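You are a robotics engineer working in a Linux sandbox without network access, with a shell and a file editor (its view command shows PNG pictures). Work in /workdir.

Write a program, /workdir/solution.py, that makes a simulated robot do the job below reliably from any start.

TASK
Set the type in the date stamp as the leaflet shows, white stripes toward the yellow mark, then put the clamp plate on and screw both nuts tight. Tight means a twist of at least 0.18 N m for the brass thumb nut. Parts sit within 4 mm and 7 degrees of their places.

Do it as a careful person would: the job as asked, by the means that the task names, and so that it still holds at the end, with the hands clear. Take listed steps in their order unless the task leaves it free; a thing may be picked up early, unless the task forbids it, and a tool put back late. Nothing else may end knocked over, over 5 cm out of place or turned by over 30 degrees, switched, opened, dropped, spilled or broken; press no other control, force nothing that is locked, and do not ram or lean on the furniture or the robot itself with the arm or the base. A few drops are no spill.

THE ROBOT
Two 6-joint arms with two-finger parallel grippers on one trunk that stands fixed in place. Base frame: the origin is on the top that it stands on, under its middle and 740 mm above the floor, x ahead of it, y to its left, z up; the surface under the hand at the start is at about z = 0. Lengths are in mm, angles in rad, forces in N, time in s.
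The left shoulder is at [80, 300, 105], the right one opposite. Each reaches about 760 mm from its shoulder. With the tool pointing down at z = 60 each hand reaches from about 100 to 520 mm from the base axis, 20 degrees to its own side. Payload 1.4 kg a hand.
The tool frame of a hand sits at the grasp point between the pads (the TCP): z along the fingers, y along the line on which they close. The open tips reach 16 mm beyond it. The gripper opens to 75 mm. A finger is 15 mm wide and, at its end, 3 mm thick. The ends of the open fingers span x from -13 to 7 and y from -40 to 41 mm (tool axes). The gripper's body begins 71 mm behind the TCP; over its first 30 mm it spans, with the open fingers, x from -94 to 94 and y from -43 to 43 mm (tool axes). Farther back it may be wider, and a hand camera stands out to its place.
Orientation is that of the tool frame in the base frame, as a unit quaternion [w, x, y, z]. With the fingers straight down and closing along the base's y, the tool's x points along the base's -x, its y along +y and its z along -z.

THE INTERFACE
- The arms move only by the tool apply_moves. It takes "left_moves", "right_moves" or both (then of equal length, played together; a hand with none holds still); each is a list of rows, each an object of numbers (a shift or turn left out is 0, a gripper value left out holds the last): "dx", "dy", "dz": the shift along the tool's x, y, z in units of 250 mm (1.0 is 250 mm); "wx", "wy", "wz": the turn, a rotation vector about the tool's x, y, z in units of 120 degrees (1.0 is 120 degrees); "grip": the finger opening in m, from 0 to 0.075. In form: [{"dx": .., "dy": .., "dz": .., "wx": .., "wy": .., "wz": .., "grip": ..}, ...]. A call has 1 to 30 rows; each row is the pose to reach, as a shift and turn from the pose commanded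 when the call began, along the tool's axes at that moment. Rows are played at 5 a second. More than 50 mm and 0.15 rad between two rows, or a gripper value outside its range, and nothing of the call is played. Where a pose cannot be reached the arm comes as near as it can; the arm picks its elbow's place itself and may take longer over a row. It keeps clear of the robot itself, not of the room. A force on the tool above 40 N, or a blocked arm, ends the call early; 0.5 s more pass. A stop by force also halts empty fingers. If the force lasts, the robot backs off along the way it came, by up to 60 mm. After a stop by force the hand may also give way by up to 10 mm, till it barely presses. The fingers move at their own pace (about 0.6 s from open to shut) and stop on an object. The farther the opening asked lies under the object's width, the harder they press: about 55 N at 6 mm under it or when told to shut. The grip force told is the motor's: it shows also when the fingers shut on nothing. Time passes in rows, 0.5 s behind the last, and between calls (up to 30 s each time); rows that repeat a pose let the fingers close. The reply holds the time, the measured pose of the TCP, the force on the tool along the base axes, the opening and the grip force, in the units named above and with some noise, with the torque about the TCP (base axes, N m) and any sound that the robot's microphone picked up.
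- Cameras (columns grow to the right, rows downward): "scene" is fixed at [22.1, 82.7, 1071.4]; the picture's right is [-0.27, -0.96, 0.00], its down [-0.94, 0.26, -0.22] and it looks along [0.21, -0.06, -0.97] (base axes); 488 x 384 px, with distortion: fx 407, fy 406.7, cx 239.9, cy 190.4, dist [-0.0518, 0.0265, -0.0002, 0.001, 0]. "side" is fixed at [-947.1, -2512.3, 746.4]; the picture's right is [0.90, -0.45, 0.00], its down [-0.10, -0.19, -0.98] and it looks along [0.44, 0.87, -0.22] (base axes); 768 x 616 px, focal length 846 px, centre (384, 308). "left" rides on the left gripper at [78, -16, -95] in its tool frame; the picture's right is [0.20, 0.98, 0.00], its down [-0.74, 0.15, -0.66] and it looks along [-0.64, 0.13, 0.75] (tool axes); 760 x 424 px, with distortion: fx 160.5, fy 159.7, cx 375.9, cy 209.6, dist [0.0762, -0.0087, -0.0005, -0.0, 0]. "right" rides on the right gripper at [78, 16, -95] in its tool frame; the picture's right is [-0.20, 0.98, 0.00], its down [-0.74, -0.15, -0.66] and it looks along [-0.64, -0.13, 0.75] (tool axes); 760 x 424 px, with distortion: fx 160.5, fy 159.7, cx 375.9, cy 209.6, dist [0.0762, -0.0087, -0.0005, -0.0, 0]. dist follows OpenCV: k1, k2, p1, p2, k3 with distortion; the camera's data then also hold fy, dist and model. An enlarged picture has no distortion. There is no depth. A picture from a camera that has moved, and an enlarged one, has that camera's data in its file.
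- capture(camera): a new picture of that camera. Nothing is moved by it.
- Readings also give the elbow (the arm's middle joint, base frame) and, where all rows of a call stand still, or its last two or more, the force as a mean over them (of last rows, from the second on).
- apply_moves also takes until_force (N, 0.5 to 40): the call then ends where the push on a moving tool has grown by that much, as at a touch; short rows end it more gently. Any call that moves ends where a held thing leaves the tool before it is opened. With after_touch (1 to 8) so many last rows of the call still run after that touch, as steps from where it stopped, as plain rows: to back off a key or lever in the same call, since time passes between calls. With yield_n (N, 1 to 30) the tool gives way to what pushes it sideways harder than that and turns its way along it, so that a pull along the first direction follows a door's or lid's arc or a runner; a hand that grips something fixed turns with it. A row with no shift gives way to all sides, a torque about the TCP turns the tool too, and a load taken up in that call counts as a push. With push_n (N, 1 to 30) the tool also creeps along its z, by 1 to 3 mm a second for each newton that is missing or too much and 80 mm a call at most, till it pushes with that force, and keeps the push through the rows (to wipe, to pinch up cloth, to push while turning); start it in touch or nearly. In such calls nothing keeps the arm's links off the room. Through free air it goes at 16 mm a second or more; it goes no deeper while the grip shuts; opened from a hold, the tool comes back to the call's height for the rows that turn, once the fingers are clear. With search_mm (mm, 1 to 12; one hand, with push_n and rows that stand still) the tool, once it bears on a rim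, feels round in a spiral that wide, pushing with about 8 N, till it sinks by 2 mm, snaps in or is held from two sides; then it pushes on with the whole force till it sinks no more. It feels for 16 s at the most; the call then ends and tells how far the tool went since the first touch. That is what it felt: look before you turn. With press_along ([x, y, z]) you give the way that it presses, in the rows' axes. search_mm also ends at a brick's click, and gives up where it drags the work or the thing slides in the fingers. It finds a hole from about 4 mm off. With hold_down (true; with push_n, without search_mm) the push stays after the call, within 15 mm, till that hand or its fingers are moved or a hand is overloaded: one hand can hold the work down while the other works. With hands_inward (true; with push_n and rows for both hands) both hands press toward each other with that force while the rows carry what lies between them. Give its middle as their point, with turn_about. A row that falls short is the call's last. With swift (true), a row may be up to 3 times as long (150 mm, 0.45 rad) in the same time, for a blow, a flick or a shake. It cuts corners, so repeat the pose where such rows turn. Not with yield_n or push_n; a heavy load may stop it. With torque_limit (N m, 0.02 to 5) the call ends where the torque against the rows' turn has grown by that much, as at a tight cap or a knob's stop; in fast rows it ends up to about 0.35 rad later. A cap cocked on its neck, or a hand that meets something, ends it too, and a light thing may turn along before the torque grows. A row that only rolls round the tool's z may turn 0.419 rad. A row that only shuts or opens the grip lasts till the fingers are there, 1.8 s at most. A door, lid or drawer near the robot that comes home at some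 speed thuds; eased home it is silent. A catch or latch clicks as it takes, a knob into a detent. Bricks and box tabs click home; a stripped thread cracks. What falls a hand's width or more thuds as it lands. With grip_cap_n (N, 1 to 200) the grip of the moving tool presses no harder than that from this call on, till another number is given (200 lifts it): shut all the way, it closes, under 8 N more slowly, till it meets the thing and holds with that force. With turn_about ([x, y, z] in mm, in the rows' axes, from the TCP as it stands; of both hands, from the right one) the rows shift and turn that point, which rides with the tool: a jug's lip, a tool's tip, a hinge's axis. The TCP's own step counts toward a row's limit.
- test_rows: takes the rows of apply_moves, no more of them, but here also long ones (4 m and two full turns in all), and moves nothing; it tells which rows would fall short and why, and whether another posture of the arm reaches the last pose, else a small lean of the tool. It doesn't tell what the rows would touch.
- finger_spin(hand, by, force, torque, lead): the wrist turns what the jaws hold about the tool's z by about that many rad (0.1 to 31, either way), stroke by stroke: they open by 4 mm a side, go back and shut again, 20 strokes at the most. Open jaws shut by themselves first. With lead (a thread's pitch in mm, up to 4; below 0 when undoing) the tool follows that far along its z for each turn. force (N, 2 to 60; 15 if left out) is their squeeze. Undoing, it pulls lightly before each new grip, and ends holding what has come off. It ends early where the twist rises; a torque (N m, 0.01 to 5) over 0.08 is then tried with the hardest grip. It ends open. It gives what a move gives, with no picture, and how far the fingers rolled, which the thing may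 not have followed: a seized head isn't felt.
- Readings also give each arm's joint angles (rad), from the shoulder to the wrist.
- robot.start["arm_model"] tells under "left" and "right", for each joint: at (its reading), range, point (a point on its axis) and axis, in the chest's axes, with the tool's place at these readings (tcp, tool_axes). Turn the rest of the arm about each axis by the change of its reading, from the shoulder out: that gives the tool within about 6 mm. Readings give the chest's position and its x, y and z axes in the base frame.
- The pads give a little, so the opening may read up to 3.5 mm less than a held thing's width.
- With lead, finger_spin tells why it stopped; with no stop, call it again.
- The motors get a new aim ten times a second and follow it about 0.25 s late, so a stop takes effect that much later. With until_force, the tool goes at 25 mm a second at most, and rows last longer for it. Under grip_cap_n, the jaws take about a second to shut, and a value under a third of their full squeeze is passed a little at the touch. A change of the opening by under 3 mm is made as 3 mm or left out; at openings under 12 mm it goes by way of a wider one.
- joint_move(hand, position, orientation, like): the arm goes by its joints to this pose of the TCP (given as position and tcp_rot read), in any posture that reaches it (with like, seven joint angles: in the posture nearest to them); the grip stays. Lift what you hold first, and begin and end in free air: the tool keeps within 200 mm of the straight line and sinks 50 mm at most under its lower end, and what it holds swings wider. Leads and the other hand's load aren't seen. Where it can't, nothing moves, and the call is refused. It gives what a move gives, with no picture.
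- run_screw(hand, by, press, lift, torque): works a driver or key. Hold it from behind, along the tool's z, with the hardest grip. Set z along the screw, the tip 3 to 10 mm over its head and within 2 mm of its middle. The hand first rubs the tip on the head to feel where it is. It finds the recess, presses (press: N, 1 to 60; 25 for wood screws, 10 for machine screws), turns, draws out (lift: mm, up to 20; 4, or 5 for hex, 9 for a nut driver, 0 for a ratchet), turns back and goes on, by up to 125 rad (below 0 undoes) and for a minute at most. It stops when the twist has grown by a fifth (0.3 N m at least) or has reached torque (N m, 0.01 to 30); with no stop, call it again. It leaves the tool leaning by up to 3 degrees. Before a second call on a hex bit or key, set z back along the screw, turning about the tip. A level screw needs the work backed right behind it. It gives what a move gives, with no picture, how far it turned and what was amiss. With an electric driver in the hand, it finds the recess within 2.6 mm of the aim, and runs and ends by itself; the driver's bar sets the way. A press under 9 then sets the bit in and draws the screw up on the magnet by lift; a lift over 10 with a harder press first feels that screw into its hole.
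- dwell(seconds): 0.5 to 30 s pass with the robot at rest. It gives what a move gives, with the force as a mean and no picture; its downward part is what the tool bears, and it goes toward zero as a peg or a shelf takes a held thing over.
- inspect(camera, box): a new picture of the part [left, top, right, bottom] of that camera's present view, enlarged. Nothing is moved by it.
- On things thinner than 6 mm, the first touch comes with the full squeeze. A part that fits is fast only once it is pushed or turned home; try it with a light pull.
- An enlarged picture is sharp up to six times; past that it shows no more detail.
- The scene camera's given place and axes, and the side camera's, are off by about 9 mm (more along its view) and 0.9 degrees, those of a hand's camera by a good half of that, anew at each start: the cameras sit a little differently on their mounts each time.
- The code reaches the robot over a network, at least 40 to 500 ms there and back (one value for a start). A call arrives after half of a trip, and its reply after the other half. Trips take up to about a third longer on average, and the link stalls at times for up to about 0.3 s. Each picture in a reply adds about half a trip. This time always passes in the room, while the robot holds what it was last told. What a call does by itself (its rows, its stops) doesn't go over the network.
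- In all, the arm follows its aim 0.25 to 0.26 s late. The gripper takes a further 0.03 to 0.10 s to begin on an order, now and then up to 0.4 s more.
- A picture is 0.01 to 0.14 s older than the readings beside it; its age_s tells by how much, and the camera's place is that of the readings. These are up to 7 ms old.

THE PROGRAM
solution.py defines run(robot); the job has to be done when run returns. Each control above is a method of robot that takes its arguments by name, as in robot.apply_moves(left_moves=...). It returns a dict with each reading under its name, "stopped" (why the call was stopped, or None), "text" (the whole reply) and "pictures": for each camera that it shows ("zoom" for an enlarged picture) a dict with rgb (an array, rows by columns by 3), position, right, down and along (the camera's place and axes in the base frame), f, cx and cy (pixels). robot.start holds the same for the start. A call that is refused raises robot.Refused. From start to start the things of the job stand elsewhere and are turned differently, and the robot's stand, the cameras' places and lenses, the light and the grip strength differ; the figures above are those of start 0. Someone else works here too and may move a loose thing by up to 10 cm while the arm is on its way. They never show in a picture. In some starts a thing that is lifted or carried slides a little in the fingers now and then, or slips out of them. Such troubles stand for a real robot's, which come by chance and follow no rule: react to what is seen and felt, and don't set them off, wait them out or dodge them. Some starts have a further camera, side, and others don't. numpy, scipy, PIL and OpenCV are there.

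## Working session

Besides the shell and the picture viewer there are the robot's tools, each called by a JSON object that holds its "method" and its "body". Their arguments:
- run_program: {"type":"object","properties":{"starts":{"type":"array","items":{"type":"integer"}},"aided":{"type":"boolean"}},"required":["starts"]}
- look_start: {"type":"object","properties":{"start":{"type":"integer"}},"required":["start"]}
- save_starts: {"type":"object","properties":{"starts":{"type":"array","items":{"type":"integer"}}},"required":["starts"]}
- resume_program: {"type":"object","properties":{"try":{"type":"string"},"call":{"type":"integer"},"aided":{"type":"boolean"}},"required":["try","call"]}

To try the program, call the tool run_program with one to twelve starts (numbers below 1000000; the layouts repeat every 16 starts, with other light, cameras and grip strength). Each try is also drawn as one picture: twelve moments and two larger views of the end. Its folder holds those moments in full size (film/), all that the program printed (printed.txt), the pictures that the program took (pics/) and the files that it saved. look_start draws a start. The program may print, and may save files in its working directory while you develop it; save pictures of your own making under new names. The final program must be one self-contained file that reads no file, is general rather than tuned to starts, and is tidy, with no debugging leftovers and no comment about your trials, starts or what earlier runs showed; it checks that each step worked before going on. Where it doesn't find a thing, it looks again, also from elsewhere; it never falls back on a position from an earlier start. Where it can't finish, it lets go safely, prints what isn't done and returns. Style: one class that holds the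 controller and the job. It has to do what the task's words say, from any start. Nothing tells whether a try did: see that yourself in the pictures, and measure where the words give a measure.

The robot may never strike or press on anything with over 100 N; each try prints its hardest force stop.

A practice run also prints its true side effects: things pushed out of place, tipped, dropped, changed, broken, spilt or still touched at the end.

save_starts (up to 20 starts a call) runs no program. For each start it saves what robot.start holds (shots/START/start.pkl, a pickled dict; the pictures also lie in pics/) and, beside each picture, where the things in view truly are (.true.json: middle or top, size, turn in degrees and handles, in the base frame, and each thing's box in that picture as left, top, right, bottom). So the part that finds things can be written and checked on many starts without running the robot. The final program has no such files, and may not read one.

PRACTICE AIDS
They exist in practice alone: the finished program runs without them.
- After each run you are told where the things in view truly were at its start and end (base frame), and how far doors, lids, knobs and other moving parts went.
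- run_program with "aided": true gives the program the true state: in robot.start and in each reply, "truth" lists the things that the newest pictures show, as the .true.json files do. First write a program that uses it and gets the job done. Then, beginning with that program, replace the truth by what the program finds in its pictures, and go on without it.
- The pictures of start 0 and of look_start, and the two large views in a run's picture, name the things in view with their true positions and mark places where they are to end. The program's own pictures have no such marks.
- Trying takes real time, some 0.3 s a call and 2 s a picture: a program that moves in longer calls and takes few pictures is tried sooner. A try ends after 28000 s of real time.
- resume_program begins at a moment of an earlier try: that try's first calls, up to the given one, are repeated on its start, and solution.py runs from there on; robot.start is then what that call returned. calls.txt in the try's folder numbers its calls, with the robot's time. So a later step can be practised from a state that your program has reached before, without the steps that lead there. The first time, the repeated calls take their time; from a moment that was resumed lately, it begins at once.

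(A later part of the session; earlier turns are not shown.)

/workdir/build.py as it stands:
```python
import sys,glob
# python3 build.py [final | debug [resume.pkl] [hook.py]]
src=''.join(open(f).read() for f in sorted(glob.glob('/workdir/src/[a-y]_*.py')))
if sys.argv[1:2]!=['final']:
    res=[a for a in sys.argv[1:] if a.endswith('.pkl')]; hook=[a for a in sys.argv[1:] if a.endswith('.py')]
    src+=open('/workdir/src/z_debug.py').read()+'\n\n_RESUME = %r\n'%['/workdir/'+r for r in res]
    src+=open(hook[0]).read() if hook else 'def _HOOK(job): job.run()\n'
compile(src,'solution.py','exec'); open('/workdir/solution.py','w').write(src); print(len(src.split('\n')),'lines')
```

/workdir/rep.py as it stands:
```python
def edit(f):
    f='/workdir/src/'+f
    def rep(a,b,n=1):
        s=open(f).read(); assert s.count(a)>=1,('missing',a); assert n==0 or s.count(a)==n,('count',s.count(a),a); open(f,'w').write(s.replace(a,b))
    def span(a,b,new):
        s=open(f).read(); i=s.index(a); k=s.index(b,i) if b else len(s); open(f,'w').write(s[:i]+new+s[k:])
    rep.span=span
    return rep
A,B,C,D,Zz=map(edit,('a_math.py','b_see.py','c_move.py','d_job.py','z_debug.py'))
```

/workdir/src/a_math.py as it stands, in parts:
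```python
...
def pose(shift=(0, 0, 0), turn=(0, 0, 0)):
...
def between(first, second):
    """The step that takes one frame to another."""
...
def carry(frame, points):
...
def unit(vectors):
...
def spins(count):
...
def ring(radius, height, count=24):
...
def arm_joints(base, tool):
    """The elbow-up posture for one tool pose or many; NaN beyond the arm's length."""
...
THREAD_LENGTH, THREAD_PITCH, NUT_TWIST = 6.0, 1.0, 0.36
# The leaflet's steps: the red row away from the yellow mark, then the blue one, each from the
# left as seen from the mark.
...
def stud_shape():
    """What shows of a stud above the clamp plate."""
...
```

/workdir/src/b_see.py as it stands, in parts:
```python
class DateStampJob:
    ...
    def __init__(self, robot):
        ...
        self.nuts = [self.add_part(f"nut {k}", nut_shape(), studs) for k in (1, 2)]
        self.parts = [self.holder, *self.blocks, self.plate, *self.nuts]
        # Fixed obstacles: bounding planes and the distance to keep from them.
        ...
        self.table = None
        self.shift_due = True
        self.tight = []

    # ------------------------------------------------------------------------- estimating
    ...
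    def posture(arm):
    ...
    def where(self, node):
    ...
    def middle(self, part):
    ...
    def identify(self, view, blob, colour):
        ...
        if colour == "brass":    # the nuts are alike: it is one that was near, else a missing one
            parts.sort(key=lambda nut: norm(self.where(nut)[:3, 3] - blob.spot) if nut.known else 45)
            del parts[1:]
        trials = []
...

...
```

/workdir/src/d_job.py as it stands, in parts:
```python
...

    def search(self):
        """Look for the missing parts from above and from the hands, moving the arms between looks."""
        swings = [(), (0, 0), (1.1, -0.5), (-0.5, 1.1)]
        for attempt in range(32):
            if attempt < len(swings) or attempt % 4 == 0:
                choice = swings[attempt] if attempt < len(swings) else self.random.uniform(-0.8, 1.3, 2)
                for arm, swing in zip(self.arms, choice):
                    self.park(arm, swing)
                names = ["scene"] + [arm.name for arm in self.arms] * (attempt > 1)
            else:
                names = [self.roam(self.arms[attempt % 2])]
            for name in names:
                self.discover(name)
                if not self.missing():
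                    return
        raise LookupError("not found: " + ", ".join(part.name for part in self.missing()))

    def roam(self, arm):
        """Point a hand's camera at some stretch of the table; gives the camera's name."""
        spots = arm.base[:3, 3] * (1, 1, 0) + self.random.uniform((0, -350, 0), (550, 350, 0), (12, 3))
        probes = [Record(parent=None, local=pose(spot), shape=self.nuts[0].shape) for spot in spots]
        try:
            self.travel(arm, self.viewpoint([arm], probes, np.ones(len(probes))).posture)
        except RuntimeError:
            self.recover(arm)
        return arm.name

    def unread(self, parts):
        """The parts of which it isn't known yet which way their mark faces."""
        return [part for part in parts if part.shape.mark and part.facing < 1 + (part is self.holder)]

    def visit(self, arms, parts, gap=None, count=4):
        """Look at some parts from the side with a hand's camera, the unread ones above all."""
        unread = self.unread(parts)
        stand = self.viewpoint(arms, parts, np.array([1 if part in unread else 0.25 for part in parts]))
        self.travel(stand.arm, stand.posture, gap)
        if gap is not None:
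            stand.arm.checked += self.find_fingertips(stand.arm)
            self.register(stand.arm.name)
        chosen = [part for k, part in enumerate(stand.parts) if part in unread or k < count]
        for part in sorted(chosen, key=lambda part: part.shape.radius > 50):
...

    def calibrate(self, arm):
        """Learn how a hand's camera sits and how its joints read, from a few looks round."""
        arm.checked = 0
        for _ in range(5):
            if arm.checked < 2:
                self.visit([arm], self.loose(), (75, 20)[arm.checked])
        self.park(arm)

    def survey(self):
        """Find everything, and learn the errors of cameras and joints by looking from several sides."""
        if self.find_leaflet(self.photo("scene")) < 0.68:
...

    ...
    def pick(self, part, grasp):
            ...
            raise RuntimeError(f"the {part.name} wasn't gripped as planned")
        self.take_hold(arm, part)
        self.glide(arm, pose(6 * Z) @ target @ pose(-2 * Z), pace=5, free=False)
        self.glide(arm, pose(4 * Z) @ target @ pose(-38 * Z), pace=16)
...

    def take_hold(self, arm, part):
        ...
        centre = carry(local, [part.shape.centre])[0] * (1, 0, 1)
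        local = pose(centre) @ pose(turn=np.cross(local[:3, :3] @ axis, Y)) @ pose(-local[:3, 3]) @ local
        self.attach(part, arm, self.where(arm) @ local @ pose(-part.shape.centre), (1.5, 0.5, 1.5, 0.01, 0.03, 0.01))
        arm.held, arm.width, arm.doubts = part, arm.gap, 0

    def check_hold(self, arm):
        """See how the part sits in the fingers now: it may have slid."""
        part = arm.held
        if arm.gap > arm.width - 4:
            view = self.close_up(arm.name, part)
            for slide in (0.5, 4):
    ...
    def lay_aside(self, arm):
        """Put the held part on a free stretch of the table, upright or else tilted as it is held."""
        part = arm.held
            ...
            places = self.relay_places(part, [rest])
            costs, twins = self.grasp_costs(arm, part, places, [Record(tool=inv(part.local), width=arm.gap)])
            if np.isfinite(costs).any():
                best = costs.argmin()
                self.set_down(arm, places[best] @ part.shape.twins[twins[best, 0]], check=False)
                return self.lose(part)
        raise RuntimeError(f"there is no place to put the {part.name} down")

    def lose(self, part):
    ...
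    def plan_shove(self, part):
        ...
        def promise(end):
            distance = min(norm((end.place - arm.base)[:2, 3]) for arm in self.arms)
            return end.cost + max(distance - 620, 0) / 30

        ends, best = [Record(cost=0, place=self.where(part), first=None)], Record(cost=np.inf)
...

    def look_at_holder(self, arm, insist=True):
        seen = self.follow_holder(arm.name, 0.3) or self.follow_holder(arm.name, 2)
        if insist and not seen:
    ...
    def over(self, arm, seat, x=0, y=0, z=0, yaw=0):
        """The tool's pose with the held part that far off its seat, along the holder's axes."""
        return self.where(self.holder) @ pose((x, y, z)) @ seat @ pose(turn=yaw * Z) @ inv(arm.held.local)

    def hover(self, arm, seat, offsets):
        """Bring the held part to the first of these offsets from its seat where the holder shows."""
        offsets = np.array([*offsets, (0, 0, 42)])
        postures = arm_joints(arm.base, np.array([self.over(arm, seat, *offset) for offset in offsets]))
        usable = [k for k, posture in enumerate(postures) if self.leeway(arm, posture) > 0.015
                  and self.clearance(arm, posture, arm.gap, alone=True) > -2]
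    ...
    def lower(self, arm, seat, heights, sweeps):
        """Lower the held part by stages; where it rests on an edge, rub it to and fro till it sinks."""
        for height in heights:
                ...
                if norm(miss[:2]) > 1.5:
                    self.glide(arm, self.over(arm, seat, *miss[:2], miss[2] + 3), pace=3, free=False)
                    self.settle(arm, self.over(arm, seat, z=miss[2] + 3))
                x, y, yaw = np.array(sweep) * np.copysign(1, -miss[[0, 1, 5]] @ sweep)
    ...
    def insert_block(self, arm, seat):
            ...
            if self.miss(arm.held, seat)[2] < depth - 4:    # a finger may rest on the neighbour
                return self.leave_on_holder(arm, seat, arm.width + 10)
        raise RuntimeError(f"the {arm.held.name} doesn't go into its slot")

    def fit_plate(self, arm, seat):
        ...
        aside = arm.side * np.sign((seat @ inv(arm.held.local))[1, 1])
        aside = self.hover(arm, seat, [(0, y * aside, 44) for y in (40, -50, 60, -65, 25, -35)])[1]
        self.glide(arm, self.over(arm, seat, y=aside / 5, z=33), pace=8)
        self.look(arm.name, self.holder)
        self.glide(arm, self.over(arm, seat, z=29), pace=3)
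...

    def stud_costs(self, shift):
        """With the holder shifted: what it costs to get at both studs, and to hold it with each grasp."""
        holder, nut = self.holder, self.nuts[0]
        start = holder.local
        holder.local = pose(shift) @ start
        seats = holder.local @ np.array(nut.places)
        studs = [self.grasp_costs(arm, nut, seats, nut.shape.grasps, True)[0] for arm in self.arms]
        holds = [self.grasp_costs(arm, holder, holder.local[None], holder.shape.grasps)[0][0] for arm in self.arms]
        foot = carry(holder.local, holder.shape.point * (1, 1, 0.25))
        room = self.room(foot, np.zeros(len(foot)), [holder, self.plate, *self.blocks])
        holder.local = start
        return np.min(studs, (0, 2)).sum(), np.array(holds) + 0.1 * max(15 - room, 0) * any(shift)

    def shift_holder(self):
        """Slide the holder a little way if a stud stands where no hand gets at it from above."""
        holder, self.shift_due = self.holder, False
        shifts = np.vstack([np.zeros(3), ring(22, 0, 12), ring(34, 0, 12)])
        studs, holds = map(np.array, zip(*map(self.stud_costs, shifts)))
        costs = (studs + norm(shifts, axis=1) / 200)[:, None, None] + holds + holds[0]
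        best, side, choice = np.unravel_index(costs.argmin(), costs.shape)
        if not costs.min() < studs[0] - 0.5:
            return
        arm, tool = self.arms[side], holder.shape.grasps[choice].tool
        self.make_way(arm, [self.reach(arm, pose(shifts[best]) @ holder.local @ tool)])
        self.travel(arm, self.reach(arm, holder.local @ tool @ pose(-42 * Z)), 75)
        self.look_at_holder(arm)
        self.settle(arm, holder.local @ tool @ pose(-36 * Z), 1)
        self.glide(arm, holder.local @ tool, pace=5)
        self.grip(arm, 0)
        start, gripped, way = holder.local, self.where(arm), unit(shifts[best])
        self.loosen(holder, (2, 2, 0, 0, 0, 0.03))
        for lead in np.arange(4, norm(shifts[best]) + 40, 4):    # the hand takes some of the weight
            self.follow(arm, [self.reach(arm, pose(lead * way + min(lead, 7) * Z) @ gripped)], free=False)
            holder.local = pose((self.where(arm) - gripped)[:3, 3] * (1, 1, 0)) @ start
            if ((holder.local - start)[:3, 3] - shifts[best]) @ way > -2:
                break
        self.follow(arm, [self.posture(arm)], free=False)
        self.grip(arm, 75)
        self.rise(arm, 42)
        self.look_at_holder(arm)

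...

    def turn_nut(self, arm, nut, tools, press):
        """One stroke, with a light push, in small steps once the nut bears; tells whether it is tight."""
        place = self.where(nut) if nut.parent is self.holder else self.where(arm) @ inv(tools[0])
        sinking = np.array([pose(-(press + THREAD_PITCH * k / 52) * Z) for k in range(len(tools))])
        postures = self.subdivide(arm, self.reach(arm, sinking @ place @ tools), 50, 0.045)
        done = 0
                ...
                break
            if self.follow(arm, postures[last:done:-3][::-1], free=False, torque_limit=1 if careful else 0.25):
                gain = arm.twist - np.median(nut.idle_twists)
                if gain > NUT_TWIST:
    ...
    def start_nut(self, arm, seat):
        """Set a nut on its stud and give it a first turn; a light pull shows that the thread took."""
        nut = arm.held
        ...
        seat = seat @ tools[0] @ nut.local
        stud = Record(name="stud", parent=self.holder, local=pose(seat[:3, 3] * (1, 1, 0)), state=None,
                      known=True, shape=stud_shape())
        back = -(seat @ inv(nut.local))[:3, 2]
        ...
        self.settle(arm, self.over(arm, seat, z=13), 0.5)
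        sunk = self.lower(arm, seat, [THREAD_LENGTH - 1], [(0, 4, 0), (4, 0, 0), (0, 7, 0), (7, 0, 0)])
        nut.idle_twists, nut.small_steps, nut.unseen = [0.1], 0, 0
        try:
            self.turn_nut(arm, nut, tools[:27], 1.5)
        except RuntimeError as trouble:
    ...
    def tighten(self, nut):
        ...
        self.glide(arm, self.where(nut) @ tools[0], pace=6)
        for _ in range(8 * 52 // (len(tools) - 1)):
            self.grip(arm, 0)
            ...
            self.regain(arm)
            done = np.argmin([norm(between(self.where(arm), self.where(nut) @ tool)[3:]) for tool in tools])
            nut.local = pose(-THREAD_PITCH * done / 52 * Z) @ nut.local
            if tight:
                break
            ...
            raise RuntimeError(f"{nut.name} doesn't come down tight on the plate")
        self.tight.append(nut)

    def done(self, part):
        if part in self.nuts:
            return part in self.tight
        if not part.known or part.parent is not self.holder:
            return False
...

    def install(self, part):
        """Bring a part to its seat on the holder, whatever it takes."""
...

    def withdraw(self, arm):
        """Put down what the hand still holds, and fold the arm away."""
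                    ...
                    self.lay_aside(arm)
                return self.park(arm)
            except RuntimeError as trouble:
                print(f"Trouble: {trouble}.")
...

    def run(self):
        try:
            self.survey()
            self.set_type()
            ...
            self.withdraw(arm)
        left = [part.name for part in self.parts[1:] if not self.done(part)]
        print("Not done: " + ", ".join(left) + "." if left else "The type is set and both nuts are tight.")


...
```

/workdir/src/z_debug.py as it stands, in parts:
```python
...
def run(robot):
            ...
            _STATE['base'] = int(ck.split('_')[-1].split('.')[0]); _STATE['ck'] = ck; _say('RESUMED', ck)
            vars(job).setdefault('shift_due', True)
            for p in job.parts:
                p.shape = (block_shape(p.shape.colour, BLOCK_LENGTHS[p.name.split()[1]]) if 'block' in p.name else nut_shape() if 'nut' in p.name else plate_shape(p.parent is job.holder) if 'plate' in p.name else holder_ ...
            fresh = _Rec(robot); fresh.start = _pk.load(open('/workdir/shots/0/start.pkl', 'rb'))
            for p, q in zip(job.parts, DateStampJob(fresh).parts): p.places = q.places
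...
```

```bash
cd /workdir && cat > /tmp/e3.py <<'EOF'
import sys; sys.path.insert(0,'/workdir')
from rep import *
B('''            parts.sort(key=lambda nut: norm(self.where(nut)[:3, 3] - blob.spot) if nut.known else 45)
''','''            parts.sort(key=lambda nut: norm(self.middle(nut) - blob.spot) if nut.known else 45)
''')
B('''        self.parts = [self.holder''','''        for nut in self.nuts:
            vars(nut).update(tight=False, idle_twists=[], small_steps=0, unseen=0)
        self.parts = [self.holder''')
B('''        self.shift_due = True
        self.tight = []
''','''        self.shift_due = True
''')
Zz("vars(job).setdefault('shift_due', True)","vars(job).setdefault('shift_due', True)\n            for n in job.nuts: vars(n).setdefault('tight', any(n is t for t in vars(job).get('tight', [])))")
D.span('''    def search(self):''','''    def calibrate(self, arm):''','''    def search(self):
        """Look for the missing parts from above and from the hands, moving the arms in between."""
        swings = [(), (0, 0), (1.1, -0.5), (-0.5, 1.1)]
        for attempt in range(32):
            if attempt < len(swings) or attempt % 4 == 0:
                scatter = self.random.uniform(-0.8, 1.3, 2)
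                for arm, swing in zip(self.arms, swings[attempt] if attempt < 4 else scatter):
                    self.park(arm, swing)
                names = ["scene"] + [arm.name for arm in self.arms] * (attempt > 1)
            else:
                names = [self.roam(self.arms[attempt % 2])]
            for name in names:
                self.discover(name)
                if not self.missing():
                    return
        raise LookupError("not found: " + ", ".join(part.name for part in self.missing()))

    def roam(self, arm):
        """Point a hand's camera at some stretch of the table; gives the camera's name."""
        spots = self.random.uniform((0, -350, 0), (550, 350, 0), (12, 3))
        probes = [Record(parent=None, local=pose(spot), shape=self.nuts[0].shape)
                  for spot in spots + arm.base[:3, 3] * (1, 1, 0)]
        try:
            self.travel(arm, self.viewpoint([arm], probes, np.ones(len(probes))).posture)
        except RuntimeError:
            self.recover(arm)
        return arm.name

    def unread(self, parts):
        """The parts of which it isn't known yet which way their mark faces."""
        return [part for part in parts
                if part.shape.mark and part.facing < (2 if part is self.holder else 1)]

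    def visit(self, arms, parts, gap=None, count=4):
        """Look at some parts from the side with a hand's camera, the unread ones above all.

        With a gap, the camera is checked on the fingertips first; tells whether those showed.
        """
        unread = self.unread(parts)
        weights = np.array([1 if part in unread else 0.25 for part in parts])
        stand = self.viewpoint(arms, parts, weights)
        self.travel(stand.arm, stand.posture, gap)
        checked = gap is not None and self.find_fingertips(stand.arm)
        if gap is not None:
            self.register(stand.arm.name)
        chosen = [part for k, part in enumerate(stand.parts) if part in unread or k < count]
        for part in sorted(chosen, key=lambda part: part.shape.radius > 50):
            self.look(stand.arm.name, part)
        return checked

''')
D('''        arm.checked = 0
        for _ in range(5):
            if arm.checked < 2:
                self.visit([arm], self.loose(), (75, 20)[arm.checked])
        self.park(arm)
''','''        gaps = [75, 20]
        for _ in range(5):
            if gaps and self.visit([arm], self.loose(), gaps[0]):
                gaps.pop(0)
        self.park(arm)
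''')
D('''        """Find everything, and learn the errors of cameras and joints by looking from several sides."""''',
  '''        """Find everything, and learn the errors of cameras and joints from several views."""''')
D('''        self.take_hold(arm, part)
''','''        self.take_hold(arm, part)
''')
D('''        local = pose(centre) @ pose(turn=np.cross(local[:3, :3] @ axis, Y)) @ pose(-local[:3, 3]) @ local
        self.attach(part, arm, self.where(arm) @ local @ pose(-part.shape.centre), (1.5, 0.5, 1.5, 0.01, 0.03, 0.01))
''','''        squaring = pose(centre, np.cross(local[:3, :3] @ axis, Y)) @ pose(-local[:3, 3])
        place = self.where(arm) @ squaring @ local @ pose(-part.shape.centre)
        self.attach(part, arm, place, (1.5, 0.5, 1.5, 0.01, 0.03, 0.01))
''')
D('''        """Put the held part on a free stretch of the table, upright or else tilted as it is held."""''',
  '''        """Put the held part on a free stretch of the table, upright or else as it is held."""''')
D('''            costs, twins = self.grasp_costs(arm, part, places, [Record(tool=inv(part.local), width=arm.gap)])
''','''            hold = Record(tool=inv(part.local), width=arm.gap)
            costs, twins = self.grasp_costs(arm, part, places, [hold])
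''')
D('''                return self.lose(part)
''','''                self.lose(part)
                return
''')
D('''            distance = min(norm((end.place - arm.base)[:2, 3]) for arm in self.arms)
            return end.cost + max(distance - 620, 0) / 30
''','''            return end.cost + max(self.remoteness(end.place[:3, 3]) - 620, 0) / 30
''')
D('''    def look_at_holder(self, arm, insist=True):
''','''    # ------------------------------------------------------------------------- assembling

    def look_at_holder(self, arm, insist=True):
''')
D('''        return self.where(self.holder) @ pose((x, y, z)) @ seat @ pose(turn=yaw * Z) @ inv(arm.held.local)
''','''        place = self.where(self.holder) @ pose((x, y, z)) @ seat @ pose(turn=yaw * Z)
        return place @ inv(arm.held.local)
''')
D('''        """Bring the held part to the first of these offsets from its seat where the holder shows."""
        offsets = np.array([*offsets, (0, 0, 42)])
        postures = arm_joints(arm.base, np.array([self.over(arm, seat, *offset) for offset in offsets]))
''','''        """Bring the held part to the first of these offsets from a seat where the holder shows."""
        offsets = np.array([*offsets, (0, 0, 42)])
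        postures = [arm_joints(arm.base, self.over(arm, seat, *offset)) for offset in offsets]
''')
D('''        """Lower the held part by stages; where it rests on an edge, rub it to and fro till it sinks."""''',
  '''        """Lower the held part by stages, rubbing it to and fro where it rests on an edge."""''')
D('''                    self.glide(arm, self.over(arm, seat, *miss[:2], miss[2] + 3), pace=3, free=False)
''','''                    self.glide(arm, self.over(arm, seat, *(miss[:3] + 3 * Z)), pace=3, free=False)
''')
D('''        part = arm.held
        play = (1, 0.5, 1, 0.02, 0.02, 0.02) if part in self.blocks else (0.6, 0.6, 0.4, 0.002, 0.002, 0.005)
''','''        """Let the held part go in its seat, and look how it sits there."""
        part = arm.held
        play = ((1, 0.5, 1, 0.02, 0.02, 0.02) if part in self.blocks
                else (0.6, 0.6, 0.4, 0.002, 0.002, 0.005))
''')
D('''                return self.leave_on_holder(arm, seat, arm.width + 10)
''','''                self.leave_on_holder(arm, seat, arm.width + 10)
                return
''')
D('''        aside = self.hover(arm, seat, [(0, y * aside, 44) for y in (40, -50, 60, -65, 25, -35)])[1]
        self.glide(arm, self.over(arm, seat, y=aside / 5, z=33), pace=8)
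''','''        offset = self.hover(arm, seat, [(0, y * aside, 44) for y in (40, -50, 60, -65, 25, -35)])
        self.glide(arm, self.over(arm, seat, y=offset[1] / 5, z=33), pace=8)
''')
D.span('''    def stud_costs(self, shift):''','''    def turn_nut(''','''    def stud_costs(self, shift):
        """With the holder shifted: the cost of getting at both studs, and of each hold on it."""
        holder, nut = self.holder, self.nuts[0]
        start = holder.local
        holder.local = pose(shift) @ start
        seats = holder.local @ np.array(nut.places)
        studs = [self.grasp_costs(arm, nut, seats, nut.shape.grasps, seating=True)[0]
                 for arm in self.arms]
        holds = [self.grasp_costs(arm, holder, holder.local[None], holder.shape.grasps)[0][0]
                 for arm in self.arms]
        foot = carry(holder.local, holder.shape.point * (1, 1, 0.25))
        room = self.room(foot, np.zeros(len(foot)), [holder, self.plate, *self.blocks])
        holder.local = start
        return np.min(studs, (0, 2)).sum(), np.array(holds) + 0.1 * max(15 - room, 0) * any(shift)

    def shift_holder(self):
        """Slide the holder a little way if a stud stands where no hand gets at it from above."""
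        holder, self.shift_due = self.holder, False
        shifts = np.vstack([np.zeros(3), ring(22, 0, 12), ring(34, 0, 12)])
        studs, holds = map(np.array, zip(*map(self.stud_costs, shifts)))
        costs = (studs + norm(shifts, axis=1) / 200)[:, None, None] + holds + holds[0]
        if not costs.min() < studs[0] - 0.5:
            return
        best, side, choice = np.unravel_index(costs.argmin(), costs.shape)
        shift, arm, tool = shifts[best], self.arms[side], holder.shape.grasps[choice].tool
        self.make_way(arm, [self.reach(arm, pose(shift) @ holder.local @ tool)])
        self.travel(arm, self.reach(arm, holder.local @ tool @ pose(-42 * Z)), 75)
        self.look_at_holder(arm)
        self.settle(arm, holder.local @ tool @ pose(-36 * Z), 1)
        self.glide(arm, holder.local @ tool, pace=5)
        self.grip(arm, 0)
        start, gripped = holder.local, self.where(arm)
        self.loosen(holder, (2, 2, 0, 0, 0, 0.03))
        for lead in np.arange(4, norm(shift) + 40, 4):    # the hand takes some of the weight
            aim = pose(lead * unit(shift) + min(lead, 7) * Z) @ gripped
            self.follow(arm, [self.reach(arm, aim)], free=False)
            gone = (self.where(arm) - gripped)[:3, 3] * (1, 1, 0)
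            holder.local = pose(gone) @ start
            if (gone - shift) @ unit(shift) > -2:
                break
        self.follow(arm, [self.posture(arm)], free=False)
        self.grip(arm, 75)
        self.rise(arm, 42)
        self.look_at_holder(arm)

    def widest_stroke(self, arms, place, grasps):
        """An arm, and its tool's poses on a nut at this place, that turn the nut far in one go."""
        best = Record(merit=0)
        spare = [self.holder, self.plate, *self.nuts]
        places = np.array([place, pose(36 * Z) @ place])
        for arm, grasp in itertools.product(arms, grasps):
            tools = inv(spins(TURN_STEPS)) @ grasp
            postures = arm_joints(arm.base, places[:, None] @ tools)
            free = self.leeway(arm, postures) > 0.07
            if free.any():
                room = self.clearance(arm, postures[free], 38, spare, loaded=False, alone=True)
                free[free] = room > 1
            lengths = [np.argmin(np.roll(free[0], -first)) for first in range(TURN_STEPS)] * free[1]
            first = np.argmax(lengths)
            merit = lengths[first] * grasp[2, 2] ** 8
            if merit > best.merit:
                best = Record(merit=merit, arm=arm, tools=np.roll(tools, -first, 0)[:lengths[first]])
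        if best.merit == 0 or len(best.tools) < 5:
            raise RuntimeError("there is no room to turn a nut")
        self.make_way(best.arm, arm_joints(best.arm.base, place @ best.tools[::5]))
        return best.arm, best.tools

''')
A('''# The leaflet's steps:''','''TURN_STEPS = 52    # strokes are planned in so many steps to the full turn
# The leaflet's steps:''')
D('''        """One stroke, with a light push, in small steps once the nut bears; tells whether it is tight."""''',
  '''        """One stroke with a light push, in small steps once the nut bears; tells if it is tight."""''')
D('''        sinking = np.array([pose(-(press + THREAD_PITCH * k / 52) * Z) for k in range(len(tools))])
''','''        depths = press + THREAD_PITCH * np.arange(len(tools)) / TURN_STEPS
        sinking = np.array([pose(-depth * Z) for depth in depths])
''')
D('''            if self.follow(arm, postures[last:done:-3][::-1], free=False, torque_limit=1 if careful else 0.25):
''','''            way = postures[last:done:-3][::-1]
            if self.follow(arm, way, free=False, torque_limit=1 if careful else 0.25):
''')
D('''        """Set a nut on its stud and give it a first turn; a light pull shows that the thread took."""''',
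  '''        """Set a nut on its stud and give it a first turn; a light pull shows whether it took."""''')
D('''        stud = Record(name="stud", parent=self.holder, local=pose(seat[:3, 3] * (1, 1, 0)), state=None,
                      known=True, shape=stud_shape())''','''        stud = Record(name="stud", parent=self.holder, local=pose(seat[:3, 3] * (1, 1, 0)),
                      state=None, known=True, shape=stud_shape())''')
D('''        sunk = self.lower(arm, seat, [THREAD_LENGTH - 1], [(0, 4, 0), (4, 0, 0), (0, 7, 0), (7, 0, 0)])
''','''        sweeps = [(0, 4, 0), (4, 0, 0), (0, 7, 0), (7, 0, 0)]
        sunk = self.lower(arm, seat, [THREAD_LENGTH - 1], sweeps)
''')
D('tools[:27], 1.5)','tools[:TURN_STEPS // 2 + 1], 1.5)')
D('range(8 * 52 // (len(tools) - 1))','range(8 * TURN_STEPS // (len(tools) - 1))')
D('''            done = np.argmin([norm(between(self.where(arm), self.where(nut) @ tool)[3:]) for tool in tools])
            nut.local = pose(-THREAD_PITCH * done / 52 * Z) @ nut.local
''','''            on_nut = inv(self.where(nut)) @ self.where(arm)
            done = np.argmin([norm(between(on_nut, tool)[3:]) for tool in tools])
            nut.local = pose(-THREAD_PITCH * done / TURN_STEPS * Z) @ nut.local
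''')
D('''        self.tight.append(nut)

    def done(self, part):
        if part in self.nuts:
            return part in self.tight
''','''        nut.tight = True

    # ---------------------------------------------------------------------------- the job

    def done(self, part):
        """Whether a part was last seen in its place; a nut also has to be tight."""
        if part in self.nuts:
            return part.tight
''')
D.span('''    def install(self, part):''','''    def withdraw(self, arm):''','''    def advance(self, part):
        """Take the next step that brings a part toward its seat."""
        if part in self.nuts and part.parent is self.holder:
            self.tighten(part)
            return
        self.locate(part)
        if part in self.nuts and self.shift_due:
            self.shift_holder()
        move, arm = self.plan(part), part.parent
        if arm not in self.arms:
            if move is None:
                self.shove(part)
            else:
                self.pick(part, move)
        elif move is None or arm.doubts > 1:
            self.lay_aside(arm)
        elif not move.seated:
            self.set_down(arm, move.place)
        else:
            part.failures.append((arm.name, self.over(arm, move.place)))
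            if part in self.blocks:
                self.insert_block(arm, move.place)
            elif part is self.plate:
                self.fit_plate(arm, move.place)
            else:
                self.start_nut(arm, move.place)

    def install(self, part):
        """Bring a part to its seat on the holder, beginning anew after a mishap."""
        troubles = 0
        for _ in range(24):
            try:
                if troubles:
                    for arm in self.arms:
                        self.recover(arm)
                if self.done(part):
                    return
                self.advance(part)
            except RuntimeError as trouble:
                print(f"Trouble: {trouble}.")
                troubles += 1
                if troubles > 8:
                    break
        raise RuntimeError(f"the {part.name} isn't in its place")

    def check_type(self):
        """Look the rows over, from up to three sides; a block that isn't there is missing."""
        verdicts = {block.name: None for block in self.blocks}
        for _ in range(3):
            unseen = [block for block in self.blocks if not verdicts[block.name]]
            if not unseen:
                return
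            stand = self.viewpoint(self.arms, unseen, np.ones(len(unseen)))
            self.travel(stand.arm, stand.posture)
            if self.follow_holder(stand.arm.name, 0.3):
                view = self.close_up(stand.arm.name, self.holder)
                for block in unseen:
                    verdict = self.fills(block, view)
                    if verdict is not None:
                        verdicts[block.name] = verdict
        for block in self.blocks:
            if verdicts[block.name] is False:
                self.lose(block)

    def set_type(self):
        """Set all blocks, and see that each still stands before the plate covers them."""
        for _ in range(3):
            for block in self.blocks:
                self.install(block)
            try:
                self.check_type()
            except RuntimeError as trouble:
                print(f"Trouble: {trouble}.")
                for arm in self.arms:
                    self.recover(arm)
            if all(self.done(block) for block in self.blocks):
                return
        raise RuntimeError("the type doesn't stay in its place")

''')
D('''                return self.park(arm)
''','''                self.park(arm)
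                return
''')
D('''    def run(self):
''','''    def run(self):
        """Do the job in the leaflet's order; whatever happens, end with the hands clear."""
''')
D('''        left = [part.name for part in self.parts[1:] if not self.done(part)]
        print("Not done: " + ", ".join(left) + "." if left else "The type is set and both nuts are tight.")
''','''        undone = ", ".join(part.name for part in self.parts[1:] if not self.done(part))
        print(f"Not done: {undone}." if undone else "The type is set and both nuts are tight.")
''')
EOF
python3 /tmp/e3.py; for f in src/[a-d]*.py; do awk -v f=$f 'length($0)>100 {print f, NR, $0}' $f; done; python3 build.py; cat dryall.sh; grep -n "\.good\|'good'" *.py src/z_debug.py | grep -v solution | head -3
```

```text
src/d_job.py 370         """The plate hides the holder, so it comes in from the side that leaves the camera a view."""
src/d_job.py 444                 best = Record(merit=merit, arm=arm, tools=np.roll(tools, -first, 0)[:lengths[first]])
2253 lines
(python3 dry.py 0 1 2 3 4 5 6 7 > d1.txt 2>&1 &  python3 dry.py 8 9 10 11 12 13 14 15 > d2.txt 2>&1; wait); cat d1.txt d2.txt | uniq -c | cut -c5-330
sn.py:25:        good=getattr(fit,'good',np.ones(len(fit.outline.pixel),bool))
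t28.py:11:        for p,g in zip(f.outline.pixel,f.good): cv2.circle(im,(int(p[0]),int(p[1])),2,(0,255,0) if g else (255,0,255),-1)
```

```bash
cd /workdir; ls; wc -l src/*.py; awk 'length>100 {print FILENAME": "FNR": "length}' src/*.py
```

```text
__pycache__
build.py
ck.py
d1.txt
d2.txt
d3.txt
dev.py
dry.py
dry2.py
dryall.sh
e1.py
e2.py
e3.py
e4.py
e5.py
ev.py
hooks
kin1.py
lagdata.py
lay.py
m1.py
m2.py
m3.py
mont.py
off.py
pics
pv.py
rep.py
replay.py
rf.py
runs
shots
sn.py
snap
solution.py
src
start0
t1.py
t10.py
t11.py
t12.py
t13.py
t14.py
t15.py
t16.py
t17.py
t18.py
t19.py
t2.py
t20.py
t21.py
t22.py
t23.py
t24.py
t25.py
t26.py
t27.py
t28.py
t29.py
t3.py
t30.py
t31.py
t32.py
t33.py
t34.py
t35.py
t36.py
t37.py
t38.py
t39.py
t4.py
t40.py
t41.py
t42.py
t43.py
t44.py
t45.py
t46.py
t47.py
t48.py
t49.py
t5.py
t50.py
t51.py
t6.py
t7.py
t8.py
t9.py
tb.sh
tips.py
tr.sh
v
   361 src/a_math.py
   687 src/b_see.py
   411 src/c_move.py
   677 src/d_job.py
   112 src/z_debug.py
  2248 total
src/d_job.py: 370: 101
src/d_job.py: 444: 101
src/z_debug.py: 19: 162
src/z_debug.py: 21: 183
src/z_debug.py: 29: 133
src/z_debug.py: 55: 161
src/z_debug.py: 56: 120
src/z_debug.py: 58: 135
src/z_debug.py: 59: 115
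src/z_debug.py: 60: 171
src/z_debug.py: 61: 329
src/z_debug.py: 62: 220
src/z_debug.py: 63: 150
src/z_debug.py: 64: 190
src/z_debug.py: 68: 127
src/z_debug.py: 70: 112
src/z_debug.py: 71: 228
src/z_debug.py: 72: 164
src/z_debug.py: 75: 108
src/z_debug.py: 81: 138
src/z_debug.py: 94: 157
src/z_debug.py: 95: 113
src/z_debug.py: 96: 105
src/z_debug.py: 98: 107
src/z_debug.py: 100: 228
src/z_debug.py: 110: 111
src/z_debug.py: 112: 102
```

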